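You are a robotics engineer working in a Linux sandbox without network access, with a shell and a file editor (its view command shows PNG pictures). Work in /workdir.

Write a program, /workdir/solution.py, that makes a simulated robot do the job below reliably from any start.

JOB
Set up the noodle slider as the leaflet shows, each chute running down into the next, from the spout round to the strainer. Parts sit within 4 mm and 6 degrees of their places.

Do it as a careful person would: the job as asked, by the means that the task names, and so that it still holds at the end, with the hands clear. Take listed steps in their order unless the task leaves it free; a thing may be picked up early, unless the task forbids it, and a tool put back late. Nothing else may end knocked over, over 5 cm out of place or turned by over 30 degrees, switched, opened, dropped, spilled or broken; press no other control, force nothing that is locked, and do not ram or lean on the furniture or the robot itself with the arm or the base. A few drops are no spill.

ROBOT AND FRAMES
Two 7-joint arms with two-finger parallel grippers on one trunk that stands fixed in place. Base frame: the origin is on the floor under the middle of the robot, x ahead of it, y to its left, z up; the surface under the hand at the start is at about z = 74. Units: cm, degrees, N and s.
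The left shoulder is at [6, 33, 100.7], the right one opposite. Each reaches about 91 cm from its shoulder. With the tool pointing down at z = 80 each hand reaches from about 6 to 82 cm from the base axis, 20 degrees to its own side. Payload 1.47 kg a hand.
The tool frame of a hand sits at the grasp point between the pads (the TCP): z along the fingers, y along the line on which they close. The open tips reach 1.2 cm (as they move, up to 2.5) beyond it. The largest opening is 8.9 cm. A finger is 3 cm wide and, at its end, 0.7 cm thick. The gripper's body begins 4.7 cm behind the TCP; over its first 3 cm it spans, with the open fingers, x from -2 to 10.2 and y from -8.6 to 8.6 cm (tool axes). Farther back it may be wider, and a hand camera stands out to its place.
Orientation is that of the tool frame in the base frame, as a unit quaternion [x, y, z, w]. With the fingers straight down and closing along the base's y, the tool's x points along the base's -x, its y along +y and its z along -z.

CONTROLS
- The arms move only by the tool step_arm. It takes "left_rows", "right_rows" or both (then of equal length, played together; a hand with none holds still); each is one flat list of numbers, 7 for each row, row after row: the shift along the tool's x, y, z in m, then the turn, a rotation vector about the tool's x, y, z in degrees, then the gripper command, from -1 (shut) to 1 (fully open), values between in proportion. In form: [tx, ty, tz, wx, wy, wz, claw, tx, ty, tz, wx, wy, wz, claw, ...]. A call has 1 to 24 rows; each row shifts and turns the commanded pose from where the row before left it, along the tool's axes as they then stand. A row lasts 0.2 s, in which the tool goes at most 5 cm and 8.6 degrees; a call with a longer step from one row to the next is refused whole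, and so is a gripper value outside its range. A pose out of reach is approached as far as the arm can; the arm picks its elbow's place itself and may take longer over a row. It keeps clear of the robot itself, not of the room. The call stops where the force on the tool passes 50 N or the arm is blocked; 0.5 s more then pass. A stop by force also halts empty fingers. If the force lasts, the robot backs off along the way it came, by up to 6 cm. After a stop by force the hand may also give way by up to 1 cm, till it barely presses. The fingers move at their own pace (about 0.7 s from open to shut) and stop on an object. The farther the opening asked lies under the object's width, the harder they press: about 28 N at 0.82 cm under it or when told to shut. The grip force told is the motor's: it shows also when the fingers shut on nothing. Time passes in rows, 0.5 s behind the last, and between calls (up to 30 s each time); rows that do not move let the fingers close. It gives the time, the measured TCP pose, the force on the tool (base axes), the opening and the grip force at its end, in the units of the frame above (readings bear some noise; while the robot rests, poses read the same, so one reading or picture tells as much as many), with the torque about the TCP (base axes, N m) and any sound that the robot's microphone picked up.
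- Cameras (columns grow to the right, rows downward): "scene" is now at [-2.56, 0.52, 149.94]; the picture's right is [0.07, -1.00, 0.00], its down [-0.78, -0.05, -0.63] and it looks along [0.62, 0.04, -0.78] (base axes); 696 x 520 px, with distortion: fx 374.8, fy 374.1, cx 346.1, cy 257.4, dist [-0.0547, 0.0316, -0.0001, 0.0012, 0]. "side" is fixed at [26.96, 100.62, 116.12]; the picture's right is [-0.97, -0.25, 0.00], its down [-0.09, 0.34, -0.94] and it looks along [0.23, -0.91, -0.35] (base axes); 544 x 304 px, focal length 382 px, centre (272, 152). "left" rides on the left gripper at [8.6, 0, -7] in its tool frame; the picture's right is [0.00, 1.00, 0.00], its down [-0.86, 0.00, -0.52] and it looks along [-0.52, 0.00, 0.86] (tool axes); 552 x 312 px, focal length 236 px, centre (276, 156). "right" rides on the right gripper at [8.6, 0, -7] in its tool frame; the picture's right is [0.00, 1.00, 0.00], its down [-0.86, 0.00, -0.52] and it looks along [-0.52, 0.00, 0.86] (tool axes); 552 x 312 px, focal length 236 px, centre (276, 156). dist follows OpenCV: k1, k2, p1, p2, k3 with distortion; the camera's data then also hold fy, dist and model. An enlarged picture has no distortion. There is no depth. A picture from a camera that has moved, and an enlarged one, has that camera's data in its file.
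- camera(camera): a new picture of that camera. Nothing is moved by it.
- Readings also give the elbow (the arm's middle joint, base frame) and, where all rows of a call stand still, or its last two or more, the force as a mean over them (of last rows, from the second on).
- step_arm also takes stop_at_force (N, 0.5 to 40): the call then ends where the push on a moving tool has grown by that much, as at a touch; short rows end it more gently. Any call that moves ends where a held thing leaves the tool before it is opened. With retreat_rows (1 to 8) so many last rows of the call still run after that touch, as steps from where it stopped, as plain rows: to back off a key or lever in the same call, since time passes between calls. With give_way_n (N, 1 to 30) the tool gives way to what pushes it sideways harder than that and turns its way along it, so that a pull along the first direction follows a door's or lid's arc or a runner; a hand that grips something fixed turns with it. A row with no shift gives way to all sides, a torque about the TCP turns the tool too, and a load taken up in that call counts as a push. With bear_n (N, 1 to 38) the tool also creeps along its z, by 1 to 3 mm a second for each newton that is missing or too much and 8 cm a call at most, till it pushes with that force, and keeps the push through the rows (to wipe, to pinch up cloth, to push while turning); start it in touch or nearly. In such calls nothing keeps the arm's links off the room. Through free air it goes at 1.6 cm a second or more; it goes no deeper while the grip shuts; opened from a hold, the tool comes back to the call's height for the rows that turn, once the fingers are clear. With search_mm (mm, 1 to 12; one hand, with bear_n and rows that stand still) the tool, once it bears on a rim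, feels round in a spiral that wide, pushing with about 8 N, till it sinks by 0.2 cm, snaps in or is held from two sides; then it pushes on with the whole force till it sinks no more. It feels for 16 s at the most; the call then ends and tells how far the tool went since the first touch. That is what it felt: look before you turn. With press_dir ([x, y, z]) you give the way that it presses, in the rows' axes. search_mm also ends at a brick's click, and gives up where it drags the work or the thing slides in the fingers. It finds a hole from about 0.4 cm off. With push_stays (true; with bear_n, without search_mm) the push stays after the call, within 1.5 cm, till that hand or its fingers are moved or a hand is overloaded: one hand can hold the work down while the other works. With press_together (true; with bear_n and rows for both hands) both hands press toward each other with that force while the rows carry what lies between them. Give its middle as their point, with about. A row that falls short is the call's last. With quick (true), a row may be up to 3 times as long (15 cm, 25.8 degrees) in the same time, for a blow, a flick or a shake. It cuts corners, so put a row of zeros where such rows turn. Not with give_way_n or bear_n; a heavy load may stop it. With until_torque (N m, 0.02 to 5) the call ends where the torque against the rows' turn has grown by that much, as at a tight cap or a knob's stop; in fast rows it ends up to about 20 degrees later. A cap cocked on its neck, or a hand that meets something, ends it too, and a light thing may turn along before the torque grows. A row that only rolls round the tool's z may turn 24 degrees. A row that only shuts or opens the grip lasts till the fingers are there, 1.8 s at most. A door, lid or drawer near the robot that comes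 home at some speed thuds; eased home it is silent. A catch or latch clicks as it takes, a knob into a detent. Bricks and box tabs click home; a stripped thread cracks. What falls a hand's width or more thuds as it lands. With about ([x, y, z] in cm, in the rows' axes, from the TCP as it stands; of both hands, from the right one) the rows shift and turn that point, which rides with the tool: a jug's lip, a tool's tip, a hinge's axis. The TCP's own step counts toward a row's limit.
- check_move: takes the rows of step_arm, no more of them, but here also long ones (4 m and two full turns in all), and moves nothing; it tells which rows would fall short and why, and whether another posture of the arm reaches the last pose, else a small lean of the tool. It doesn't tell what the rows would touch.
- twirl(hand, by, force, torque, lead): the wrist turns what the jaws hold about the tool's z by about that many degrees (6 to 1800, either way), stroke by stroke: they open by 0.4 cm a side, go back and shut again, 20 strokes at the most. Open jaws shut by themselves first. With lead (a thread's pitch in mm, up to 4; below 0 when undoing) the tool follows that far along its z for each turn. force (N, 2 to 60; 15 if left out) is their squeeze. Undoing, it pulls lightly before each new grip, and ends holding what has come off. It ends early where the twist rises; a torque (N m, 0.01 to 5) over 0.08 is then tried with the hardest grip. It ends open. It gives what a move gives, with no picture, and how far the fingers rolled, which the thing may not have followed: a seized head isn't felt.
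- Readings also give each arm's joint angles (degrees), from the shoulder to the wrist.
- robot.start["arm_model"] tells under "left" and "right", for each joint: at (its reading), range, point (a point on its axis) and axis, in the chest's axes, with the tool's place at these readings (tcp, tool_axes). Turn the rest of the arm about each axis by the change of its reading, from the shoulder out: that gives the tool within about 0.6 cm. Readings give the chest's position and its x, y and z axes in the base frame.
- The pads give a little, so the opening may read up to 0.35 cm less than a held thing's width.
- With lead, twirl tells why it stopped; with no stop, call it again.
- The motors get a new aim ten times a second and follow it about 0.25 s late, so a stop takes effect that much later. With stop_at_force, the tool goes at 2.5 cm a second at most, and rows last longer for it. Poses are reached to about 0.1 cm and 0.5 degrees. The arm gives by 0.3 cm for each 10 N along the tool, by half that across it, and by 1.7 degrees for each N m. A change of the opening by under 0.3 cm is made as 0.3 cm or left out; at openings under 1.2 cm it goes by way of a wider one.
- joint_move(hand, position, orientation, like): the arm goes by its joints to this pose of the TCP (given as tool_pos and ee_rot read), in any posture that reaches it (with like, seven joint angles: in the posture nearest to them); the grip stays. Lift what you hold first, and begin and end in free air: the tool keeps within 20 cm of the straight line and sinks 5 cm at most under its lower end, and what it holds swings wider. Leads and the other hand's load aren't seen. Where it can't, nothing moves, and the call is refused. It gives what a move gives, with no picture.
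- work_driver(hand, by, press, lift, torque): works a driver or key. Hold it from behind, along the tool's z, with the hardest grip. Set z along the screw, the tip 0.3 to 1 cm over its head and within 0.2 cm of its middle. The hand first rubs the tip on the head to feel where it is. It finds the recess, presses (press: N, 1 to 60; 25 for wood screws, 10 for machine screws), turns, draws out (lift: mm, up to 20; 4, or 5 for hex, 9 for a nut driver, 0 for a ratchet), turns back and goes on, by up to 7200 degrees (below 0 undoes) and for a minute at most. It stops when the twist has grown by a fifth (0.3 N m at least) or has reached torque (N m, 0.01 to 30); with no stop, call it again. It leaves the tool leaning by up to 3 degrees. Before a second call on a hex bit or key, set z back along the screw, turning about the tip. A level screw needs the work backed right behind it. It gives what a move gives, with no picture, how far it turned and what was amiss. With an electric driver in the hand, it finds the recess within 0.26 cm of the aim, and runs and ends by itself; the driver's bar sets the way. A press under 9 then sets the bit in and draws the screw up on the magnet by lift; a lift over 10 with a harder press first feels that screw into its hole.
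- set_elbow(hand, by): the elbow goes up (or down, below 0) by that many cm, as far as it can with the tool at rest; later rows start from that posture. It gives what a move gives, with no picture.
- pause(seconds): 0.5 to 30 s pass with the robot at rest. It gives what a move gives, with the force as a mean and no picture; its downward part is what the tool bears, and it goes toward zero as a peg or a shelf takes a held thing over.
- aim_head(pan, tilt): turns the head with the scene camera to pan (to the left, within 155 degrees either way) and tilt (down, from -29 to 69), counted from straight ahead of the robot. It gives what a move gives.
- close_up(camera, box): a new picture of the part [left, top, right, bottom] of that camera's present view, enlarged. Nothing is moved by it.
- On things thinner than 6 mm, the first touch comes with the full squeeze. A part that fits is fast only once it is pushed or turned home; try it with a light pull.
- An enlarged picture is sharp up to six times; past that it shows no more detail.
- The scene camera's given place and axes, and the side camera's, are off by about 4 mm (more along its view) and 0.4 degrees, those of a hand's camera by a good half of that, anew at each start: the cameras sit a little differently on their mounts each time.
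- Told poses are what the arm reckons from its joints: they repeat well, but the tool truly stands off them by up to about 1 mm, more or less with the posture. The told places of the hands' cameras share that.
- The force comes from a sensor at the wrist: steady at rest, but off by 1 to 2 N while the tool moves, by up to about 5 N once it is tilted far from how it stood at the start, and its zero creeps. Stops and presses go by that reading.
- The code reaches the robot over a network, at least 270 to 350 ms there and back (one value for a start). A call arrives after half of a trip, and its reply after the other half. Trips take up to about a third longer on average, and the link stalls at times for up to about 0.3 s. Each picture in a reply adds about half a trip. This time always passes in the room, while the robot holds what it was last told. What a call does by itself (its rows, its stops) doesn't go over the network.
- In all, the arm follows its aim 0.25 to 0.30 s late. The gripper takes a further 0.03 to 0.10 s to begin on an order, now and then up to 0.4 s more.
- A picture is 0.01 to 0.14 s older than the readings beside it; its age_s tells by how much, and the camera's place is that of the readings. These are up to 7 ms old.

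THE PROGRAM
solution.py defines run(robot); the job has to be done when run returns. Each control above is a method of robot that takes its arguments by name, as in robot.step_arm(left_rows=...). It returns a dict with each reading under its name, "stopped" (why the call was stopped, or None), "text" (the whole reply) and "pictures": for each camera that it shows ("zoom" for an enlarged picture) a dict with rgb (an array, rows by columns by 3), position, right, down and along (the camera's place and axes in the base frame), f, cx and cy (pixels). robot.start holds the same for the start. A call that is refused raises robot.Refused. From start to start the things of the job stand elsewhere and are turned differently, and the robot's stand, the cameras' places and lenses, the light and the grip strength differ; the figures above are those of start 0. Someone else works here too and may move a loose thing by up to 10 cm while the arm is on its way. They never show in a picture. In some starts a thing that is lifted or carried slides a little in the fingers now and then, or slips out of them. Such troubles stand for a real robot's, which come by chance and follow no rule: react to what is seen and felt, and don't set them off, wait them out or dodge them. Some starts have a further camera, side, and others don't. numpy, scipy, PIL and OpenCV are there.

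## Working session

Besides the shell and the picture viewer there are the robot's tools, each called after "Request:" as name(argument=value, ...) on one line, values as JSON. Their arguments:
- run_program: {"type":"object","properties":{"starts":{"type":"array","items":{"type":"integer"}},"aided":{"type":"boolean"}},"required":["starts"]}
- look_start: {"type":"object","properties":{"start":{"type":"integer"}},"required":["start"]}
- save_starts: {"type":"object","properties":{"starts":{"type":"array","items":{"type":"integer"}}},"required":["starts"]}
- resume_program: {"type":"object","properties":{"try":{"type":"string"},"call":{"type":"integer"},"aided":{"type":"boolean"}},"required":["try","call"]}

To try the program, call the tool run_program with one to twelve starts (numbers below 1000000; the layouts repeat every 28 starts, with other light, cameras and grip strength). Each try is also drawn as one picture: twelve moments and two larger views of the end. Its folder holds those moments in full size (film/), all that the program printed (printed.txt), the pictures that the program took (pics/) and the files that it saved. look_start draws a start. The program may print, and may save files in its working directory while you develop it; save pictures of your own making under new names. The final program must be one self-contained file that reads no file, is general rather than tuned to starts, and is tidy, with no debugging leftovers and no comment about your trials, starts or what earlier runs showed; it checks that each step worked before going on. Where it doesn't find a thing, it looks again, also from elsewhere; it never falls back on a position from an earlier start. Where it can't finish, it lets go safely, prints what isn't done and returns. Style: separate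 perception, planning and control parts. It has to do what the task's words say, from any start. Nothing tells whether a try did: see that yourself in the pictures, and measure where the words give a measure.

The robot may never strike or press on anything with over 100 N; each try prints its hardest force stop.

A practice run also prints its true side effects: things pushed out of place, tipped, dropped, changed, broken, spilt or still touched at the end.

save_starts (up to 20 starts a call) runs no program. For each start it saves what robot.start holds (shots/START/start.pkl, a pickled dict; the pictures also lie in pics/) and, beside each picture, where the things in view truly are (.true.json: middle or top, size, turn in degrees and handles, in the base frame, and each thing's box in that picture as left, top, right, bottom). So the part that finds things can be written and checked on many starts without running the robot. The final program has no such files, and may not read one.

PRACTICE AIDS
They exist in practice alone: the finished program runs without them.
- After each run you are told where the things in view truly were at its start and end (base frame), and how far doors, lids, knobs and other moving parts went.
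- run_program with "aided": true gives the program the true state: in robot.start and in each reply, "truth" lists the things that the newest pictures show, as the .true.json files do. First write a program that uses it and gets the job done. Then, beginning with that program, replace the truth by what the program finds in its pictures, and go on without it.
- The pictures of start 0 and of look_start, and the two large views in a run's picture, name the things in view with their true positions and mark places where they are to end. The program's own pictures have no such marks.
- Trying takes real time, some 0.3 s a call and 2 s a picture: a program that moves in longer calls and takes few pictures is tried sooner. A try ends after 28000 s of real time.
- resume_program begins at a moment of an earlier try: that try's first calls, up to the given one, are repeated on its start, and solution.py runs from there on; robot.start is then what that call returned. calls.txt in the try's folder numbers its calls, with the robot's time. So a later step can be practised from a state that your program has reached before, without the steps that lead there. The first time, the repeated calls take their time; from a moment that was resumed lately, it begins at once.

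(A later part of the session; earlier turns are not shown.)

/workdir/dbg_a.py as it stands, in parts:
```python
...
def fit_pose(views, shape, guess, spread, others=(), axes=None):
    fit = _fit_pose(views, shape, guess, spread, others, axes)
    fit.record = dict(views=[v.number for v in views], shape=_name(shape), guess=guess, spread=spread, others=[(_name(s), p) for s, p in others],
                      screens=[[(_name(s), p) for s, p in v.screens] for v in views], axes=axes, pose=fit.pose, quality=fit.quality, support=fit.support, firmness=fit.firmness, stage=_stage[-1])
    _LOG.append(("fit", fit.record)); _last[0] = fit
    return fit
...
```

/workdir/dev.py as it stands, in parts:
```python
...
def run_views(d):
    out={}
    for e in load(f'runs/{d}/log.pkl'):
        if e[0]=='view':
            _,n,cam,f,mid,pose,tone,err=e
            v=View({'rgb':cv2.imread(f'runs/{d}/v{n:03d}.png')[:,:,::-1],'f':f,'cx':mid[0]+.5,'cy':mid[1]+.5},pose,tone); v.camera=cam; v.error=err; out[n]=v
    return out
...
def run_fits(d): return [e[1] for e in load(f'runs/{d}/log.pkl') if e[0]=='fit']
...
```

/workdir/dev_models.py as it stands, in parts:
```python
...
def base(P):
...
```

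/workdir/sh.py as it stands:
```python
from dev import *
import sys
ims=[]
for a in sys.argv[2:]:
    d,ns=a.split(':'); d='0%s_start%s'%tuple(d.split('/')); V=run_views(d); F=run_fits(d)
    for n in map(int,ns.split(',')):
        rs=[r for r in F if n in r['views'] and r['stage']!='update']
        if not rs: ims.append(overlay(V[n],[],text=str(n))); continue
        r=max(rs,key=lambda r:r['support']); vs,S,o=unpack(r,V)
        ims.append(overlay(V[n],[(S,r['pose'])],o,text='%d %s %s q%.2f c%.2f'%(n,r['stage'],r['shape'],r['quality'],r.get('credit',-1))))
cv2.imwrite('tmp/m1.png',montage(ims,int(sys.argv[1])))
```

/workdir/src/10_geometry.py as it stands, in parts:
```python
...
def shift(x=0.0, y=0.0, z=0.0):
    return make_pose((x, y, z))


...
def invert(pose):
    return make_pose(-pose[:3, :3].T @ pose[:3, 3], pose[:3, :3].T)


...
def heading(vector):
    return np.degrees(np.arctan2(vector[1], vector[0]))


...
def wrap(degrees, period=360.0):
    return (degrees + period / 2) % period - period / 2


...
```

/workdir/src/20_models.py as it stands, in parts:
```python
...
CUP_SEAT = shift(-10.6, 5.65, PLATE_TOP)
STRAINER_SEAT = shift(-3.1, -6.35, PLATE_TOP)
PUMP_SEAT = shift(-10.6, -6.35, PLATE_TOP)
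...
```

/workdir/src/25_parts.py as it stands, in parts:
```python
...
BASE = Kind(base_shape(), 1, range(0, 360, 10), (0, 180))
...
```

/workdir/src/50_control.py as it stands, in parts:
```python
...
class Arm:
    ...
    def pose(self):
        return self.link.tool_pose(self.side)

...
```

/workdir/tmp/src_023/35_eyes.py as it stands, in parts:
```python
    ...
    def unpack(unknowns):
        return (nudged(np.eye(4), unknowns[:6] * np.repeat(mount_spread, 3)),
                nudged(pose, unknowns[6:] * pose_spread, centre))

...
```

View /workdir/tmp/m1.png

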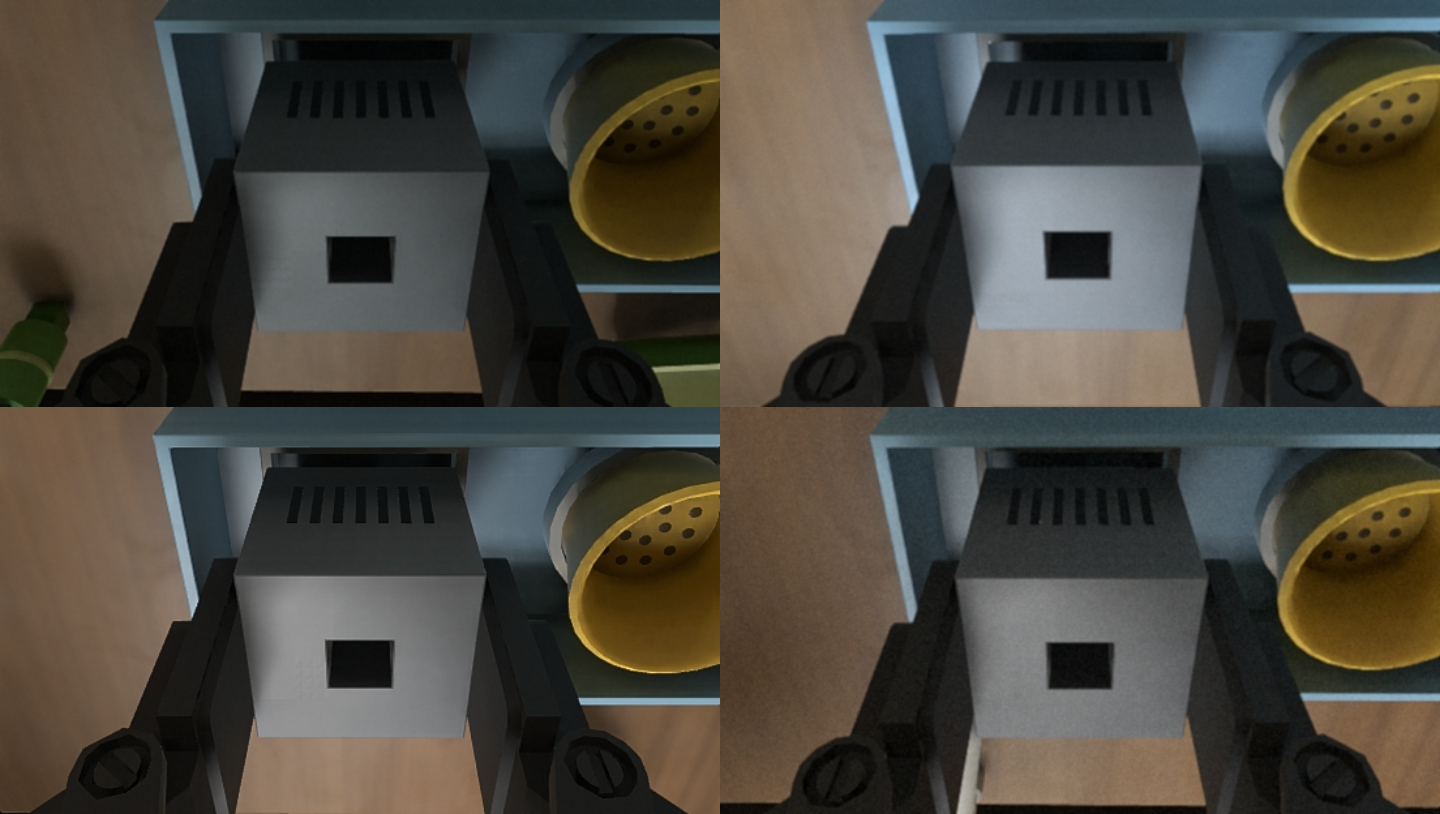

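```bash
cd /workdir && cat > tmp/rel.py <<'EOF'
from t5 import *
name=sys.argv[1]
SEAT={'pump':PUMP_SEAT,'cup':CUP_SEAT,'strainer':STRAINER_SEAT}[name]
for st in range(12):
    d=f'029_start{st}'; V=run_views(d)
    F=[r for r in run_fits(d) if r['shape']==name and r['stage']=='measure_hold' and 'credit' in r]
    out=[]
    for r in F:
        vs,S,o=unpack(r,V); base=next(p for n,p in r['others'] if n=='base')
        seat=base@SEAT; rel=(invert(seat)@r['pose'])[:3,3]
        if np.linalg.norm(rel)>2.2: continue
        o=[b for b in o if b[0] is not BASE.shape]
        for v in vs: v.screens=[(s,r['pose'] if s is S else p) for s,p in v.screens]
        f=fit_pose(vs,BASE.shape,base,(0.15,0.15,0.12,0.1,0.1,0.5),o,axes=shift(*seat[:3,3]))
        rel2=invert(f.pose@SEAT)@r['pose']
        out.append('   v%d old %s new %s yaw %.1f q %.2f sd %s'%(r['views'][0],rel,rel2[:3,3],wrap(heading(rel2[:,0]),90),f.quality,np.sqrt(np.diag(f.covariance))[:3].round(3).tolist()))
    print(st,V[r['views'][0]].camera); print('\n'.join(out))
EOF
./py tmp/rel.py pump
```

```text
0 left
   v54 old [0.03 0.01 1.5 ] new [0.04 0.01 1.49] yaw 0.3 q 0.62 sd [0.01, 0.005, 0.014]
   v55 old [ 0.03 -0.   -0.07] new [ 0.05 -0.01 -0.04] yaw -0.1 q 0.65 sd [0.01, 0.005, 0.01]
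1 left
   v55 old [ 0.08 -0.01  1.43] new [0.07 0.03 1.5 ] yaw 0.4 q 0.63 sd [0.012, 0.006, 0.016]
   v56 old [-0.03 -0.11 -0.05] new [-0.03 -0.04  0.  ] yaw -0.4 q 0.75 sd [0.012, 0.006, 0.011]
2 left
   v49 old [ 0.03 -0.06  1.36] new [ 0.03 -0.1   1.36] yaw -0.2 q 0.59 sd [0.01, 0.005, 0.015]
   v50 old [-0.02 -0.12 -0.06] new [-0.02 -0.1  -0.03] yaw -0.2 q 0.62 sd [0.01, 0.005, 0.011]
3 right
   v51 old [-0.01 -0.11  1.43] new [ 0.01 -0.09  1.48] yaw 0.1 q 0.58 sd [0.011, 0.005, 0.014]
   v52 old [-0.14 -0.11  1.46] new [-0.13 -0.1   1.51] yaw -0.1 q 0.59 sd [0.011, 0.005, 0.014]
   v53 old [0.15 0.08 1.47] new [0.17 0.11 1.5 ] yaw -0.1 q 0.59 sd [0.011, 0.006, 0.014]
   v54 old [ 0.16 -0.18  1.5 ] new [ 0.19 -0.14  1.54] yaw -0.0 q 0.59 sd [0.011, 0.005, 0.014]
   v55 old [-0.24 -0.16  1.47] new [-0.22 -0.13  1.53] yaw -0.1 q 0.59 sd [0.011, 0.005, 0.014]
   v56 old [0.03 0.16 1.54] new [0.04 0.19 1.59] yaw 0.1 q 0.61 sd [0.012, 0.006, 0.015]
   v71 old [-0.07 -0.01  1.58] new [-0.04 -0.02  1.62] yaw 0.4 q 0.56 sd [0.011, 0.005, 0.015]
   v72 old [-0.15 -0.14  1.6 ] new [-0.14 -0.13  1.63] yaw -0.2 q 0.59 sd [0.011, 0.005, 0.014]
   v73 old [-0.06 -0.01 -0.06] new [-0.05  0.01 -0.02] yaw -0.2 q 0.63 sd [0.01, 0.005, 0.01]
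4 left
   v54 old [-0.01 -0.04  1.45] new [-0.03 -0.01  1.48] yaw 0.1 q 0.67 sd [0.01, 0.005, 0.014]
   v55 old [-0.03 -0.02 -0.04] new [-0.04  0.    0.05] yaw -0.0 q 0.71 sd [0.01, 0.005, 0.01]
5 right
   v49 old [ 0.1  -0.07  1.61] new [ 0.12 -0.05  1.67] yaw 0.3 q 0.63 sd [0.011, 0.006, 0.015]
   v50 old [-0.   -0.09  1.57] new [ 0.02 -0.05  1.6 ] yaw -0.4 q 0.61 sd [0.011, 0.006, 0.015]
   v51 old [0.22 0.08 1.61] new [0.19 0.12 1.66] yaw 0.2 q 0.63 sd [0.011, 0.006, 0.015]
   v52 old [ 0.34 -0.21  1.6 ] new [ 0.34 -0.21  1.67] yaw -0.3 q 0.64 sd [0.01, 0.006, 0.015]
   v53 old [-0.05 -0.22  1.59] new [-0.04 -0.2   1.63] yaw 0.2 q 0.65 sd [0.01, 0.005, 0.014]
   v54 old [0.16 0.17 1.65] new [0.16 0.19 1.69] yaw 0.1 q 0.61 sd [0.012, 0.006, 0.016]
   v69 old [ 0.13 -0.01  1.56] new [ 0.11 -0.    1.58] yaw 0.1 q 0.74 sd [0.004, 0.008, 0.011]
   v70 old [ 0.03  0.03 -0.02] new [-0.01  0.04 -0.02] yaw -0.0 q 0.80 sd [0.004, 0.007, 0.009]
6 left
   v51 old [0.05 0.06 1.39] new [0.06 0.09 1.41] yaw 0.4 q 0.59 sd [0.011, 0.005, 0.014]
   v52 old [-0.1   0.07  1.46] new [-0.08  0.07  1.5 ] yaw -0.1 q 0.64 sd [0.011, 0.005, 0.014]
   v53 old [0.07 0.14 1.51] new [0.07 0.14 1.53] yaw -0.1 q 0.62 sd [0.011, 0.005, 0.014]
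   v54 old [-0.03 -0.05 -0.08] new [-0.04 -0.04 -0.02] yaw -0.3 q 0.73 sd [0.01, 0.005, 0.01]
7 right
   v173 old [0.03 0.08 1.63] new [0.05 0.09 1.65] yaw -0.1 q 0.66 sd [0.012, 0.006, 0.015]
   v174 old [0.03 0.01 1.54] new [0.01 0.04 1.59] yaw 0.5 q 0.63 sd [0.012, 0.006, 0.016]
   v175 old [-0.06 -0.05 -0.07] new [-0.04  0.01 -0.02] yaw -0.2 q 0.78 sd [0.011, 0.006, 0.011]
8 left
   v49 old [-0.06  0.06  1.37] new [-0.04  0.06  1.42] yaw -0.0 q 0.73 sd [0.011, 0.005, 0.014]
   v50 old [-0.02 -0.02 -0.07] new [-0.    0.01 -0.01] yaw -0.1 q 0.74 sd [0.011, 0.005, 0.01]
9 left
   v49 old [-0.08  0.01  1.48] new [-0.09  0.03  1.5 ] yaw -0.0 q 0.67 sd [0.011, 0.005, 0.014]
   v50 old [-0.01 -0.01 -0.05] new [-0.01  0.02 -0.02] yaw -0.1 q 0.74 sd [0.011, 0.005, 0.01]
10 left
   v54 old [-0.02 -0.13  1.44] new [-0.02 -0.12  1.43] yaw -0.2 q 0.61 sd [0.011, 0.005, 0.015]
   v55 old [ 0.05 -0.08 -0.03] new [ 0.03 -0.1  -0.03] yaw 0.2 q 0.72 sd [0.01, 0.005, 0.011]
11 left
   v49 old [ 0.11 -0.05  1.42] new [ 0.14 -0.04  1.44] yaw -0.1 q 0.58 sd [0.011, 0.005, 0.015]
   v50 old [ 0.07 -0.01 -0.08] new [ 0.05  0.02 -0.02] yaw -0.0 q 0.69 sd [0.011, 0.005, 0.01]
```

```bash
cd /workdir; grep -il "spiral\|felt\|first touch\|drag" runs/*/printed.txt runs/*/detail.txt 2>/dev/null | head; for f in $(grep -il "spiral\|felt\|first touch\|drag" runs/*/printed.txt runs/*/detail.txt 2>/dev/null | head -6); do echo "## $f"; grep -i "spiral\|felt\|first touch\|drag" $f | cut -c1-300 | head -8; done; grep -n "search_mm" lib0.py lib1.py e?.py 2>/dev/null | head
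```

```text
(no output)
```

```bash
cd /workdir && sed -n '1,200p' runs/029_start7/detail.txt | grep -v "^   poke\|^   elbow\|^   jump" | cut -c1-200 | head -130
```

```text
   survey v 1 lost [] changed [('base', 45.1, 0.4, 76.5, -90, 0), ('carton', 78.0, -54.2, 78.7, 88, 0), ('leaflet', 74.1, -7.1, 87.1, -108, 0), ('pillar ho', 52.6, 34.9, 74.9, 90, 0), ('chute', 39.9, 
('scene', array([ 0.12, -0.35, -0.14]), array([ 0.01,  0.23, -0.16])) ('left', array([-0.02,  0.2 ,  0.19]), array([-0.07,  0.17,  0.05])) ('right', array([-0.19,  0.01,  0.18]), array([-0.02, -0.09, 
   survey v 15 lost [] changed [('carton', 78.7, -54.9, 78.6, 88, 0), ('leaflet', 74.6, -7.6, 87.2, -108, 0), ('pillar ho', 52.9, 34.4, 75.0, 90, 0), ('chute', 40.4, -32.7, 76.5, -103, 0), ('chute', 5
== dipping cup call 42 t 99.3
   seat v [19, 20] q 0.72 f 0.66 s 0.39 c -1.00 d[-0.05  0.07 -0.05] r[-0.   0.  -0.1]
   measure v [21] q 0.89 f 0.80 s 0.29 c 0.89 d[-0.07  0.11  0.03] r[ 0.2 -0.2 -0.1]
   plan left cost 0.1 gap 1.80 w 5.50 slant 0 set by left J [ 10 -10 -23 144  -6  45  35] model J7 31 elbow off 2
   measure v [22] q 0.87 f 0.86 s 0.31 c 0.87 d[-0.01 -0.01 -0.01] r[0.  0.  0.6]
   opening 0.00 -> 5.48 F [0.3, 0.3, 0.0] call 54
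   set in at [51.03 10.64 75.93] call 55
   hold v [23] q 0.81 f 0.68 s 0.29 c 0.81 d[ 0.04 -0.07  0.05] r[-0.1 -0.   0.1]
   stop at call 57 stopped in row 9 (left hand): the held thing left the tool; the commanded pose is now the measured one
   NOTE call 57 heard: thud
   !! call 57 the dipping cup slipped out of the fingers
   opening 1.00 -> 1.01 F [0.2, 0.6, -0.1] call 58
   survey v 24 lost ['dipping cup'] changed []
   traces of dipping cup [[42.0, 45.7, 77.5]]
   locate v [32, 33, 34] ('dipping c', 42.3, 46.0, 76.9, 19, 95)
     last fit v [32, 33, 34] q 0.57 f 0.55 s 0.26 c 0.57 d[0.15 0.01 0.  ] r[ 0.1 -1.4  2.6]
== dipping cup call 79 t 182.0
   seat v [35, 36] q 0.88 f 0.78 s 0.43 c -1.00 d[-0.09  0.01 -0.03] r[ 0.2 -0.  -0.2]
   measure v [37] q 0.46 f 0.27 s 0.14 c 0.46 d[-0.   -0.36 -0.49] r[0.2 3.4 2. ]
   measure v [38] q 0.42 f 0.25 s 0.13 c 0.42 d[ 0.28 -0.08  0.07] r[-0.3  2.1  6. ]
   measure v [39] q 0.39 f 0.18 s 0.13 c 0.36 d[0.2  0.89 0.06] r[ 0.3 -3.6  0.5]
   measure v [40] q 0.44 f 0.26 s 0.15 c 0.44 d[ 0.15 -0.61 -0.09] r[-0.1  3.9  4.5]
   measure v [41] q 0.40 f 0.16 s 0.16 c 0.33 d[ 0.03  0.85 -0.12] r[ 0.7 -3.   1.2]
   !! call 96 the dipping cup doesn't stay in its place
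   opening 8.33 -> 8.32 F [0.3, 0.7, 0.1] call 97
   review lost dipping cup v [43, 44, 45] q 0.41 f 0.11 s 0.13 c 0.21 d[-0.81  0.01 -0.02] r[-0.  -0.   0.8]
   survey v 42 lost ['dipping cup'] changed []
   traces of dipping cup [[42.1, 46.0, 77.7]]
   locate v [50, 51, 52] ('dipping c', 42.2, 46.6, 77.0, -156, 95)
     last fit v [50, 51, 52] q 0.57 f 0.51 s 0.26 c 0.57 d[ 0.05  0.01 -0.  ] r[ 0.8 -5.6 -0.7]
== dipping cup call 119 t 286.8
   seat v [53, 54] q 0.74 f 0.64 s 0.38 c -1.00 d[ 0.18 -0.18  0.17] r[-0.1 -0.   0.2]
   measure v [55] q 0.47 f 0.24 s 0.17 c 0.47 d[ 0.18 -0.9  -1.14] r[-1.5 -1.2 -0.4]
   plan left cost 0.3 gap 1.80 w 4.90 slant 4 set by right J [-57  -5  39 144  -1  40  90] model J7 94 elbow off 2
   measure v [56] q 0.38 f 0.32 s 0.11 c 0.38 d[ 0.17 -0.3   0.05] r[-0.9  3.2  0.6]
   opening 0.00 -> 5.52 F [0.2, 0.8, -0.4] call 134
   !! call 134 the fingers didn't shut on the dipping cup
   opening 6.52 -> 6.49 F [0.3, 1.2, -0.3] call 135
   review lost dipping cup v [58, 59, 60] q 0.34 f 0.23 s 0.07 c 0.34 d[0.55 0.61 0.03] r[-0. -0. -2.]
   survey v 57 lost ['dipping cup'] changed []
   traces of dipping cup [[42.5, 46.2, 77.1]]
   locate v [65, 66, 67] ('dipping c', 42.2, 46.6, 76.7, -98, 96)
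     last fit v [65, 66, 67] q 0.51 f 0.45 s 0.23 c 0.51 d[-0.01  0.08 -0.01] r[-1.   0.6 -0.3]
== dipping cup call 158 t 380.1
   seat v [68, 69] q 0.77 f 0.69 s 0.39 c -1.00 d[-0.02  0.03  0.05] r[-0.1  0.1 -0.1]
   measure v [70] q 0.43 f 0.16 s 0.13 c 0.33 d[-0.27 -0.54  0.05] r[-7.3  4.   5.3]
   plan left cost 2.1 gap 1.80 w 5.42 slant 19 set by right J [-43   9  14 124  10  64  61] model J7 59 elbow off 1
   measure v [71] q 0.35 f 0.13 s 0.09 c 0.26 d[-0.24 -0.1  -0.3 ] r[0.5 1.7 0.6]
   opening 0.00 -> 5.44 F [0.1, 0.6, 3.1] call 172
   stop at call 173 stopped in row 6 (left hand): the held thing left the tool; the commanded pose is now the measured one
   !! call 173 the dipping cup slipped out of the fingers
   opening 2.89 -> 2.88 F [0.4, 0.5, 0.0] call 174
   survey v 72 lost ['dipping cup'] changed []
   traces of dipping cup [[41.7, 44.4, 77.1]]
   locate v [80, 81, 82] ('dipping c', 41.9, 44.3, 76.9, -3, 95)
     last fit v [80, 81, 82] q 0.58 f 0.54 s 0.28 c 0.58 d[ 0.02 -0.01  0.01] r[-0.8  2.2  0.2]
== dipping cup call 197 t 475.6
   seat v [83, 84] q 0.75 f 0.71 s 0.40 c -1.00 d[-0.01 -0.03  0.  ] r[-0.1  0.   0.1]
   measure v [85] q 0.49 f 0.27 s 0.19 c 0.49 d[-0.1   0.99 -1.26] r[ 3.2 -0.6  0.2]
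   plan left cost 0.7 gap 1.80 w 4.90 slant 3 set by right J [ -16   -8   -2  149    4   37 -107] model J7 -107 elbow off 0
   measure v [86] q 0.38 f 0.29 s 0.09 c 0.38 d[-0.41  0.22  0.1 ] r[ 0.1  1.8 -1.9]
   opening 0.00 -> 5.35 F [0.4, 0.8, -0.5] call 211
   HANDOVER call 212
   hold v [87] q 0.40 f 0.29 s 0.12 c 0.40 d[-0.29 -0.    0.36] r[-5.8  0.2 -3. ]
   HOLD MOVED d[-0.01  0.28 -0.37] r[-0.6  5.8  2.9]
   meeting [34.   32.   88.99] cost 5.1 slants 68 28 lean 0
   hold v [88] q 0.36 f 0.27 s 0.08 c 0.33 d[-0.02  0.07 -0.02] r[-0.2  0.8  0.6]
   measure v [89] q 0.39 f 0.23 s 0.14 c 0.39 d[ 0.01  0.41 -0.55] r[-7.6 -3.1  3. ]
   measure v [90] q 0.36 f 0.22 s 0.12 c 0.36 d[-0.12  0.08 -0.15] r[-1.1 -0.1 -3.5]
   plan right cost 2.1 gap 0.29 w 5.50 slant 19 set by right J [  92   33  -38   82   33   56 -134] model J7 -121 elbow off 6
   measure v [91] q 0.24 f 0.17 s 0.12 c 0.21 d[ 0.29 -0.21  0.09] r[-1.2  0.5  0.6]
   opening 0.00 -> 5.56 F [1.2, 0.0, -0.2] call 226
   opening 6.95 -> 6.95 F [0.4, 1.3, 0.0] call 227
   left at J [-30   9 -18 133  40  99  26] model J7 28 elbow off 1
   set in at [51.1  10.48 76.1 ] call 230
   hold v [92] q 0.36 f 0.18 s 0.16 c 0.32 d[ 1.02  0.06 -0.18] r[ 1.  -1.  -1.8]
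   HOLD MOVED d[-1.01 -0.03  0.23] r[-0.9 -1.6  1.4]
   hold v [93] q 0.18 f 0.15 s 0.07 c 0.14 d[ 0.09 -0.02  0.12] r[ 0.7  0.5 -0.5]
   hold v [94] q 0.20 f 0.15 s 0.08 c 0.18 d[-1.04  0.97  0.19] r[ 8.7 11.1  1.2]
   hold v [95] q 0.22 f 0.16 s 0.09 c 0.20 d[-0.92  0.78  0.18] r[ 6.8  9.  -0.7]
   !! call 297 the dipping cup doesn't show well in the fingers
   PUT DOWN call 297
   hold v [96] q 0.28 f 0.19 s 0.08 c 0.28 d[-0.02  0.43 -0.81] r[3.8 0.1 1.1]
   set in at [32.   32.   73.99] call 299
   hold v [97] q 0.20 f 0.16 s 0.08 c 0.17 d[-0.03  0.05  0.02] r[1.6 1.1 0.8]
   hold v [98] q 0.31 f 0.15 s 0.17 c 0.24 d[ 0.32 -0.06  0.43] r[-2.4 -3.2  2.4]
   hold v [99] q 0.43 f 0.35 s 0.16 c 0.43 d[ 0.72 -1.3  -0.26] r[-7.4 -3.3 -1.2]
   HOLD MOVED d[1.41 0.12 2.69] r[-1.   8.   1.1]
   hold v [100] q 0.43 f 0.33 s 0.14 c 0.43 d[-0.01  0.01  0.02] r[ 0.2  0.4 -0.2]
   hold v [101] q 0.39 f 0.30 s 0.14 c 0.39 d[-0.03  0.08  0.11] r[0.3 0.4 0.2]
   hold v [102] q 0.40 f 0.28 s 0.13 c 0.40 d[ 0.09  0.05 -0.05] r[-0.4 -0.4 -1.4]
   hold v [103] q 0.42 f 0.30 s 0.14 c 0.42 d[ 0.04  0.13 -0.03] r[ 0.7 -0.3  1. ]
   hold v [104] q 0.42 f 0.29 s 0.14 c 0.42 d[ 0.03 -0.17  0.02] r[-0.6 -0.2  0.2]
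   hold v [105] q 0.36 f 0.26 s 0.12 c 0.36 d[0.03 0.03 0.07] r[ 0.5 -0.3  0.3]
   !! call 410 the dipping cup doesn't go in
   set in at [32.   32.   73.99] call 410
   hold v [106] q 0.39 f 0.30 s 0.13 c 0.39 d[ 0.19 -0.21  0.11] r[-0.9 -1.2 -0.5]
   hold v [107] q 0.38 f 0.27 s 0.13 c 0.38 d[ 0.25 -0.02 -0.05] r[ 0.2 -2.2 -0.7]
   hold v [108] q 0.42 f 0.32 s 0.14 c 0.42 d[-0.05  0.09  0.18] r[0.  1.  0.4]
   hold v [109] q 0.39 f 0.30 s 0.13 c 0.39 d[-0.08 -0.04 -0.01] r[-0.3  0.8 -0.1]
   hold v [110] q 0.40 f 0.30 s 0.13 c 0.40 d[ 0.1  -0.04  0.06] r[-0.6  0.1 -0.5]
   hold v [111] q 0.40 f 0.30 s 0.13 c 0.40 d[ 0.3  -0.09 -0.04] r[-0.5 -2.3 -0.8]
   hold v [112] q 0.42 f 0.33 s 0.14 c 0.42 d[ 0.24 -0.08  0.09] r[-0.  -1.1  0.6]
   hold v [113] q 0.40 f 0.34 s 0.14 c 0.40 d[-0.05 -0.02 -0.02] r[-0.4  0.4  0.3]
   !! call 515 the dipping cup doesn't go in
   opening 7.08 -> 7.03 F [0.3, -0.6, -0.5] call 517
   left at J [ 80  66 -53  38  58  92  61] model J7 73 elbow off 5
   opening 8.03 -> 8.04 F [0.5, -0.5, -0.6] call 519
   survey v 114 lost ['dipping cup'] changed []
   traces of dipping cup [[35.4, 27.6, 76.8], [35.6, 27.6, 76.8]]
   locate v [122, 123, 124] ('dipping c', 35.6, 27.6, 76.3, -1, 86)
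     last fit v [122, 123, 124] q 0.94 f 0.91 s 0.44 c 0.94 d[-0.02  0.    0.01] r[-0.   0.7  0.4]
== dipping cup call 542 t 1095.9
   seat v [125, 126] q 0.90 f 0.85 s 0.53 c -1.00 d[-0.13  0.17 -0.16] r[ 0.  -0.1 -0. ]
   measure v [127] q 0.85 f 0.83 s 0.23 c 0.85 d[ 0.16 -0.1   0.33] r[0.6 1.8 0.1]
   plan right cost 0.7 gap 1.80 w 4.90 slant 12 set by left J [ 43  42  26  84 -14  48 -22] model J7 -35 elbow off 6
   measure v [128] q 0.65 f 0.49 s 0.25 c 0.65 d[-0.01 -0.04 -0.19] r[-1.8 -0.3 -0.3]
   opening 0.00 -> 5.04 F [0.1, -0.3, -0.5] call 558
   HANDOVER call 559
   hold v [129] q 0.57 f 0.36 s 0.26 c 0.57 d[-0.03  0.18 -0.05] r[-0.2 -0.6  0.3]
   meeting [62.    8.   83.99] cost 4.7 slants 43 43 lean 12
   hold v [130] q 0.48 f 0.30 s 0.18 c 0.48 d[ 0.06 -0.37  0.31] r[-6.4 -0.2  0.9]
   HOLD MOVED d[ 0.06 -0.06 -0.48] r[-0.4  6.4 -0.8]
   measure v [131] q 0.65 f 0.55 s 0.22 c 0.65 d[-0.02  0.63 -0.39] r[6.1 1.9 0.6]
   plan left cost 0.4 gap 1.48 w 5.50 slant 44 set by left J [ -8  25  15 102  45  60  72] model J7 69 elbow off 2
   measure v [132] q 0.61 f 0.51 s 0.28 c 0.61 d[-0.01 -0.02  0.04] r[-0.2 -0.4 -0.5]
   opening 0.00 -> 5.56 F [1.0, 1.6, -0.3] call 572
```

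```bash
cd /workdir && python sh.py 3 29/7:32,33,34,37,55,56,87,89,92
```

```text
(no output)
```

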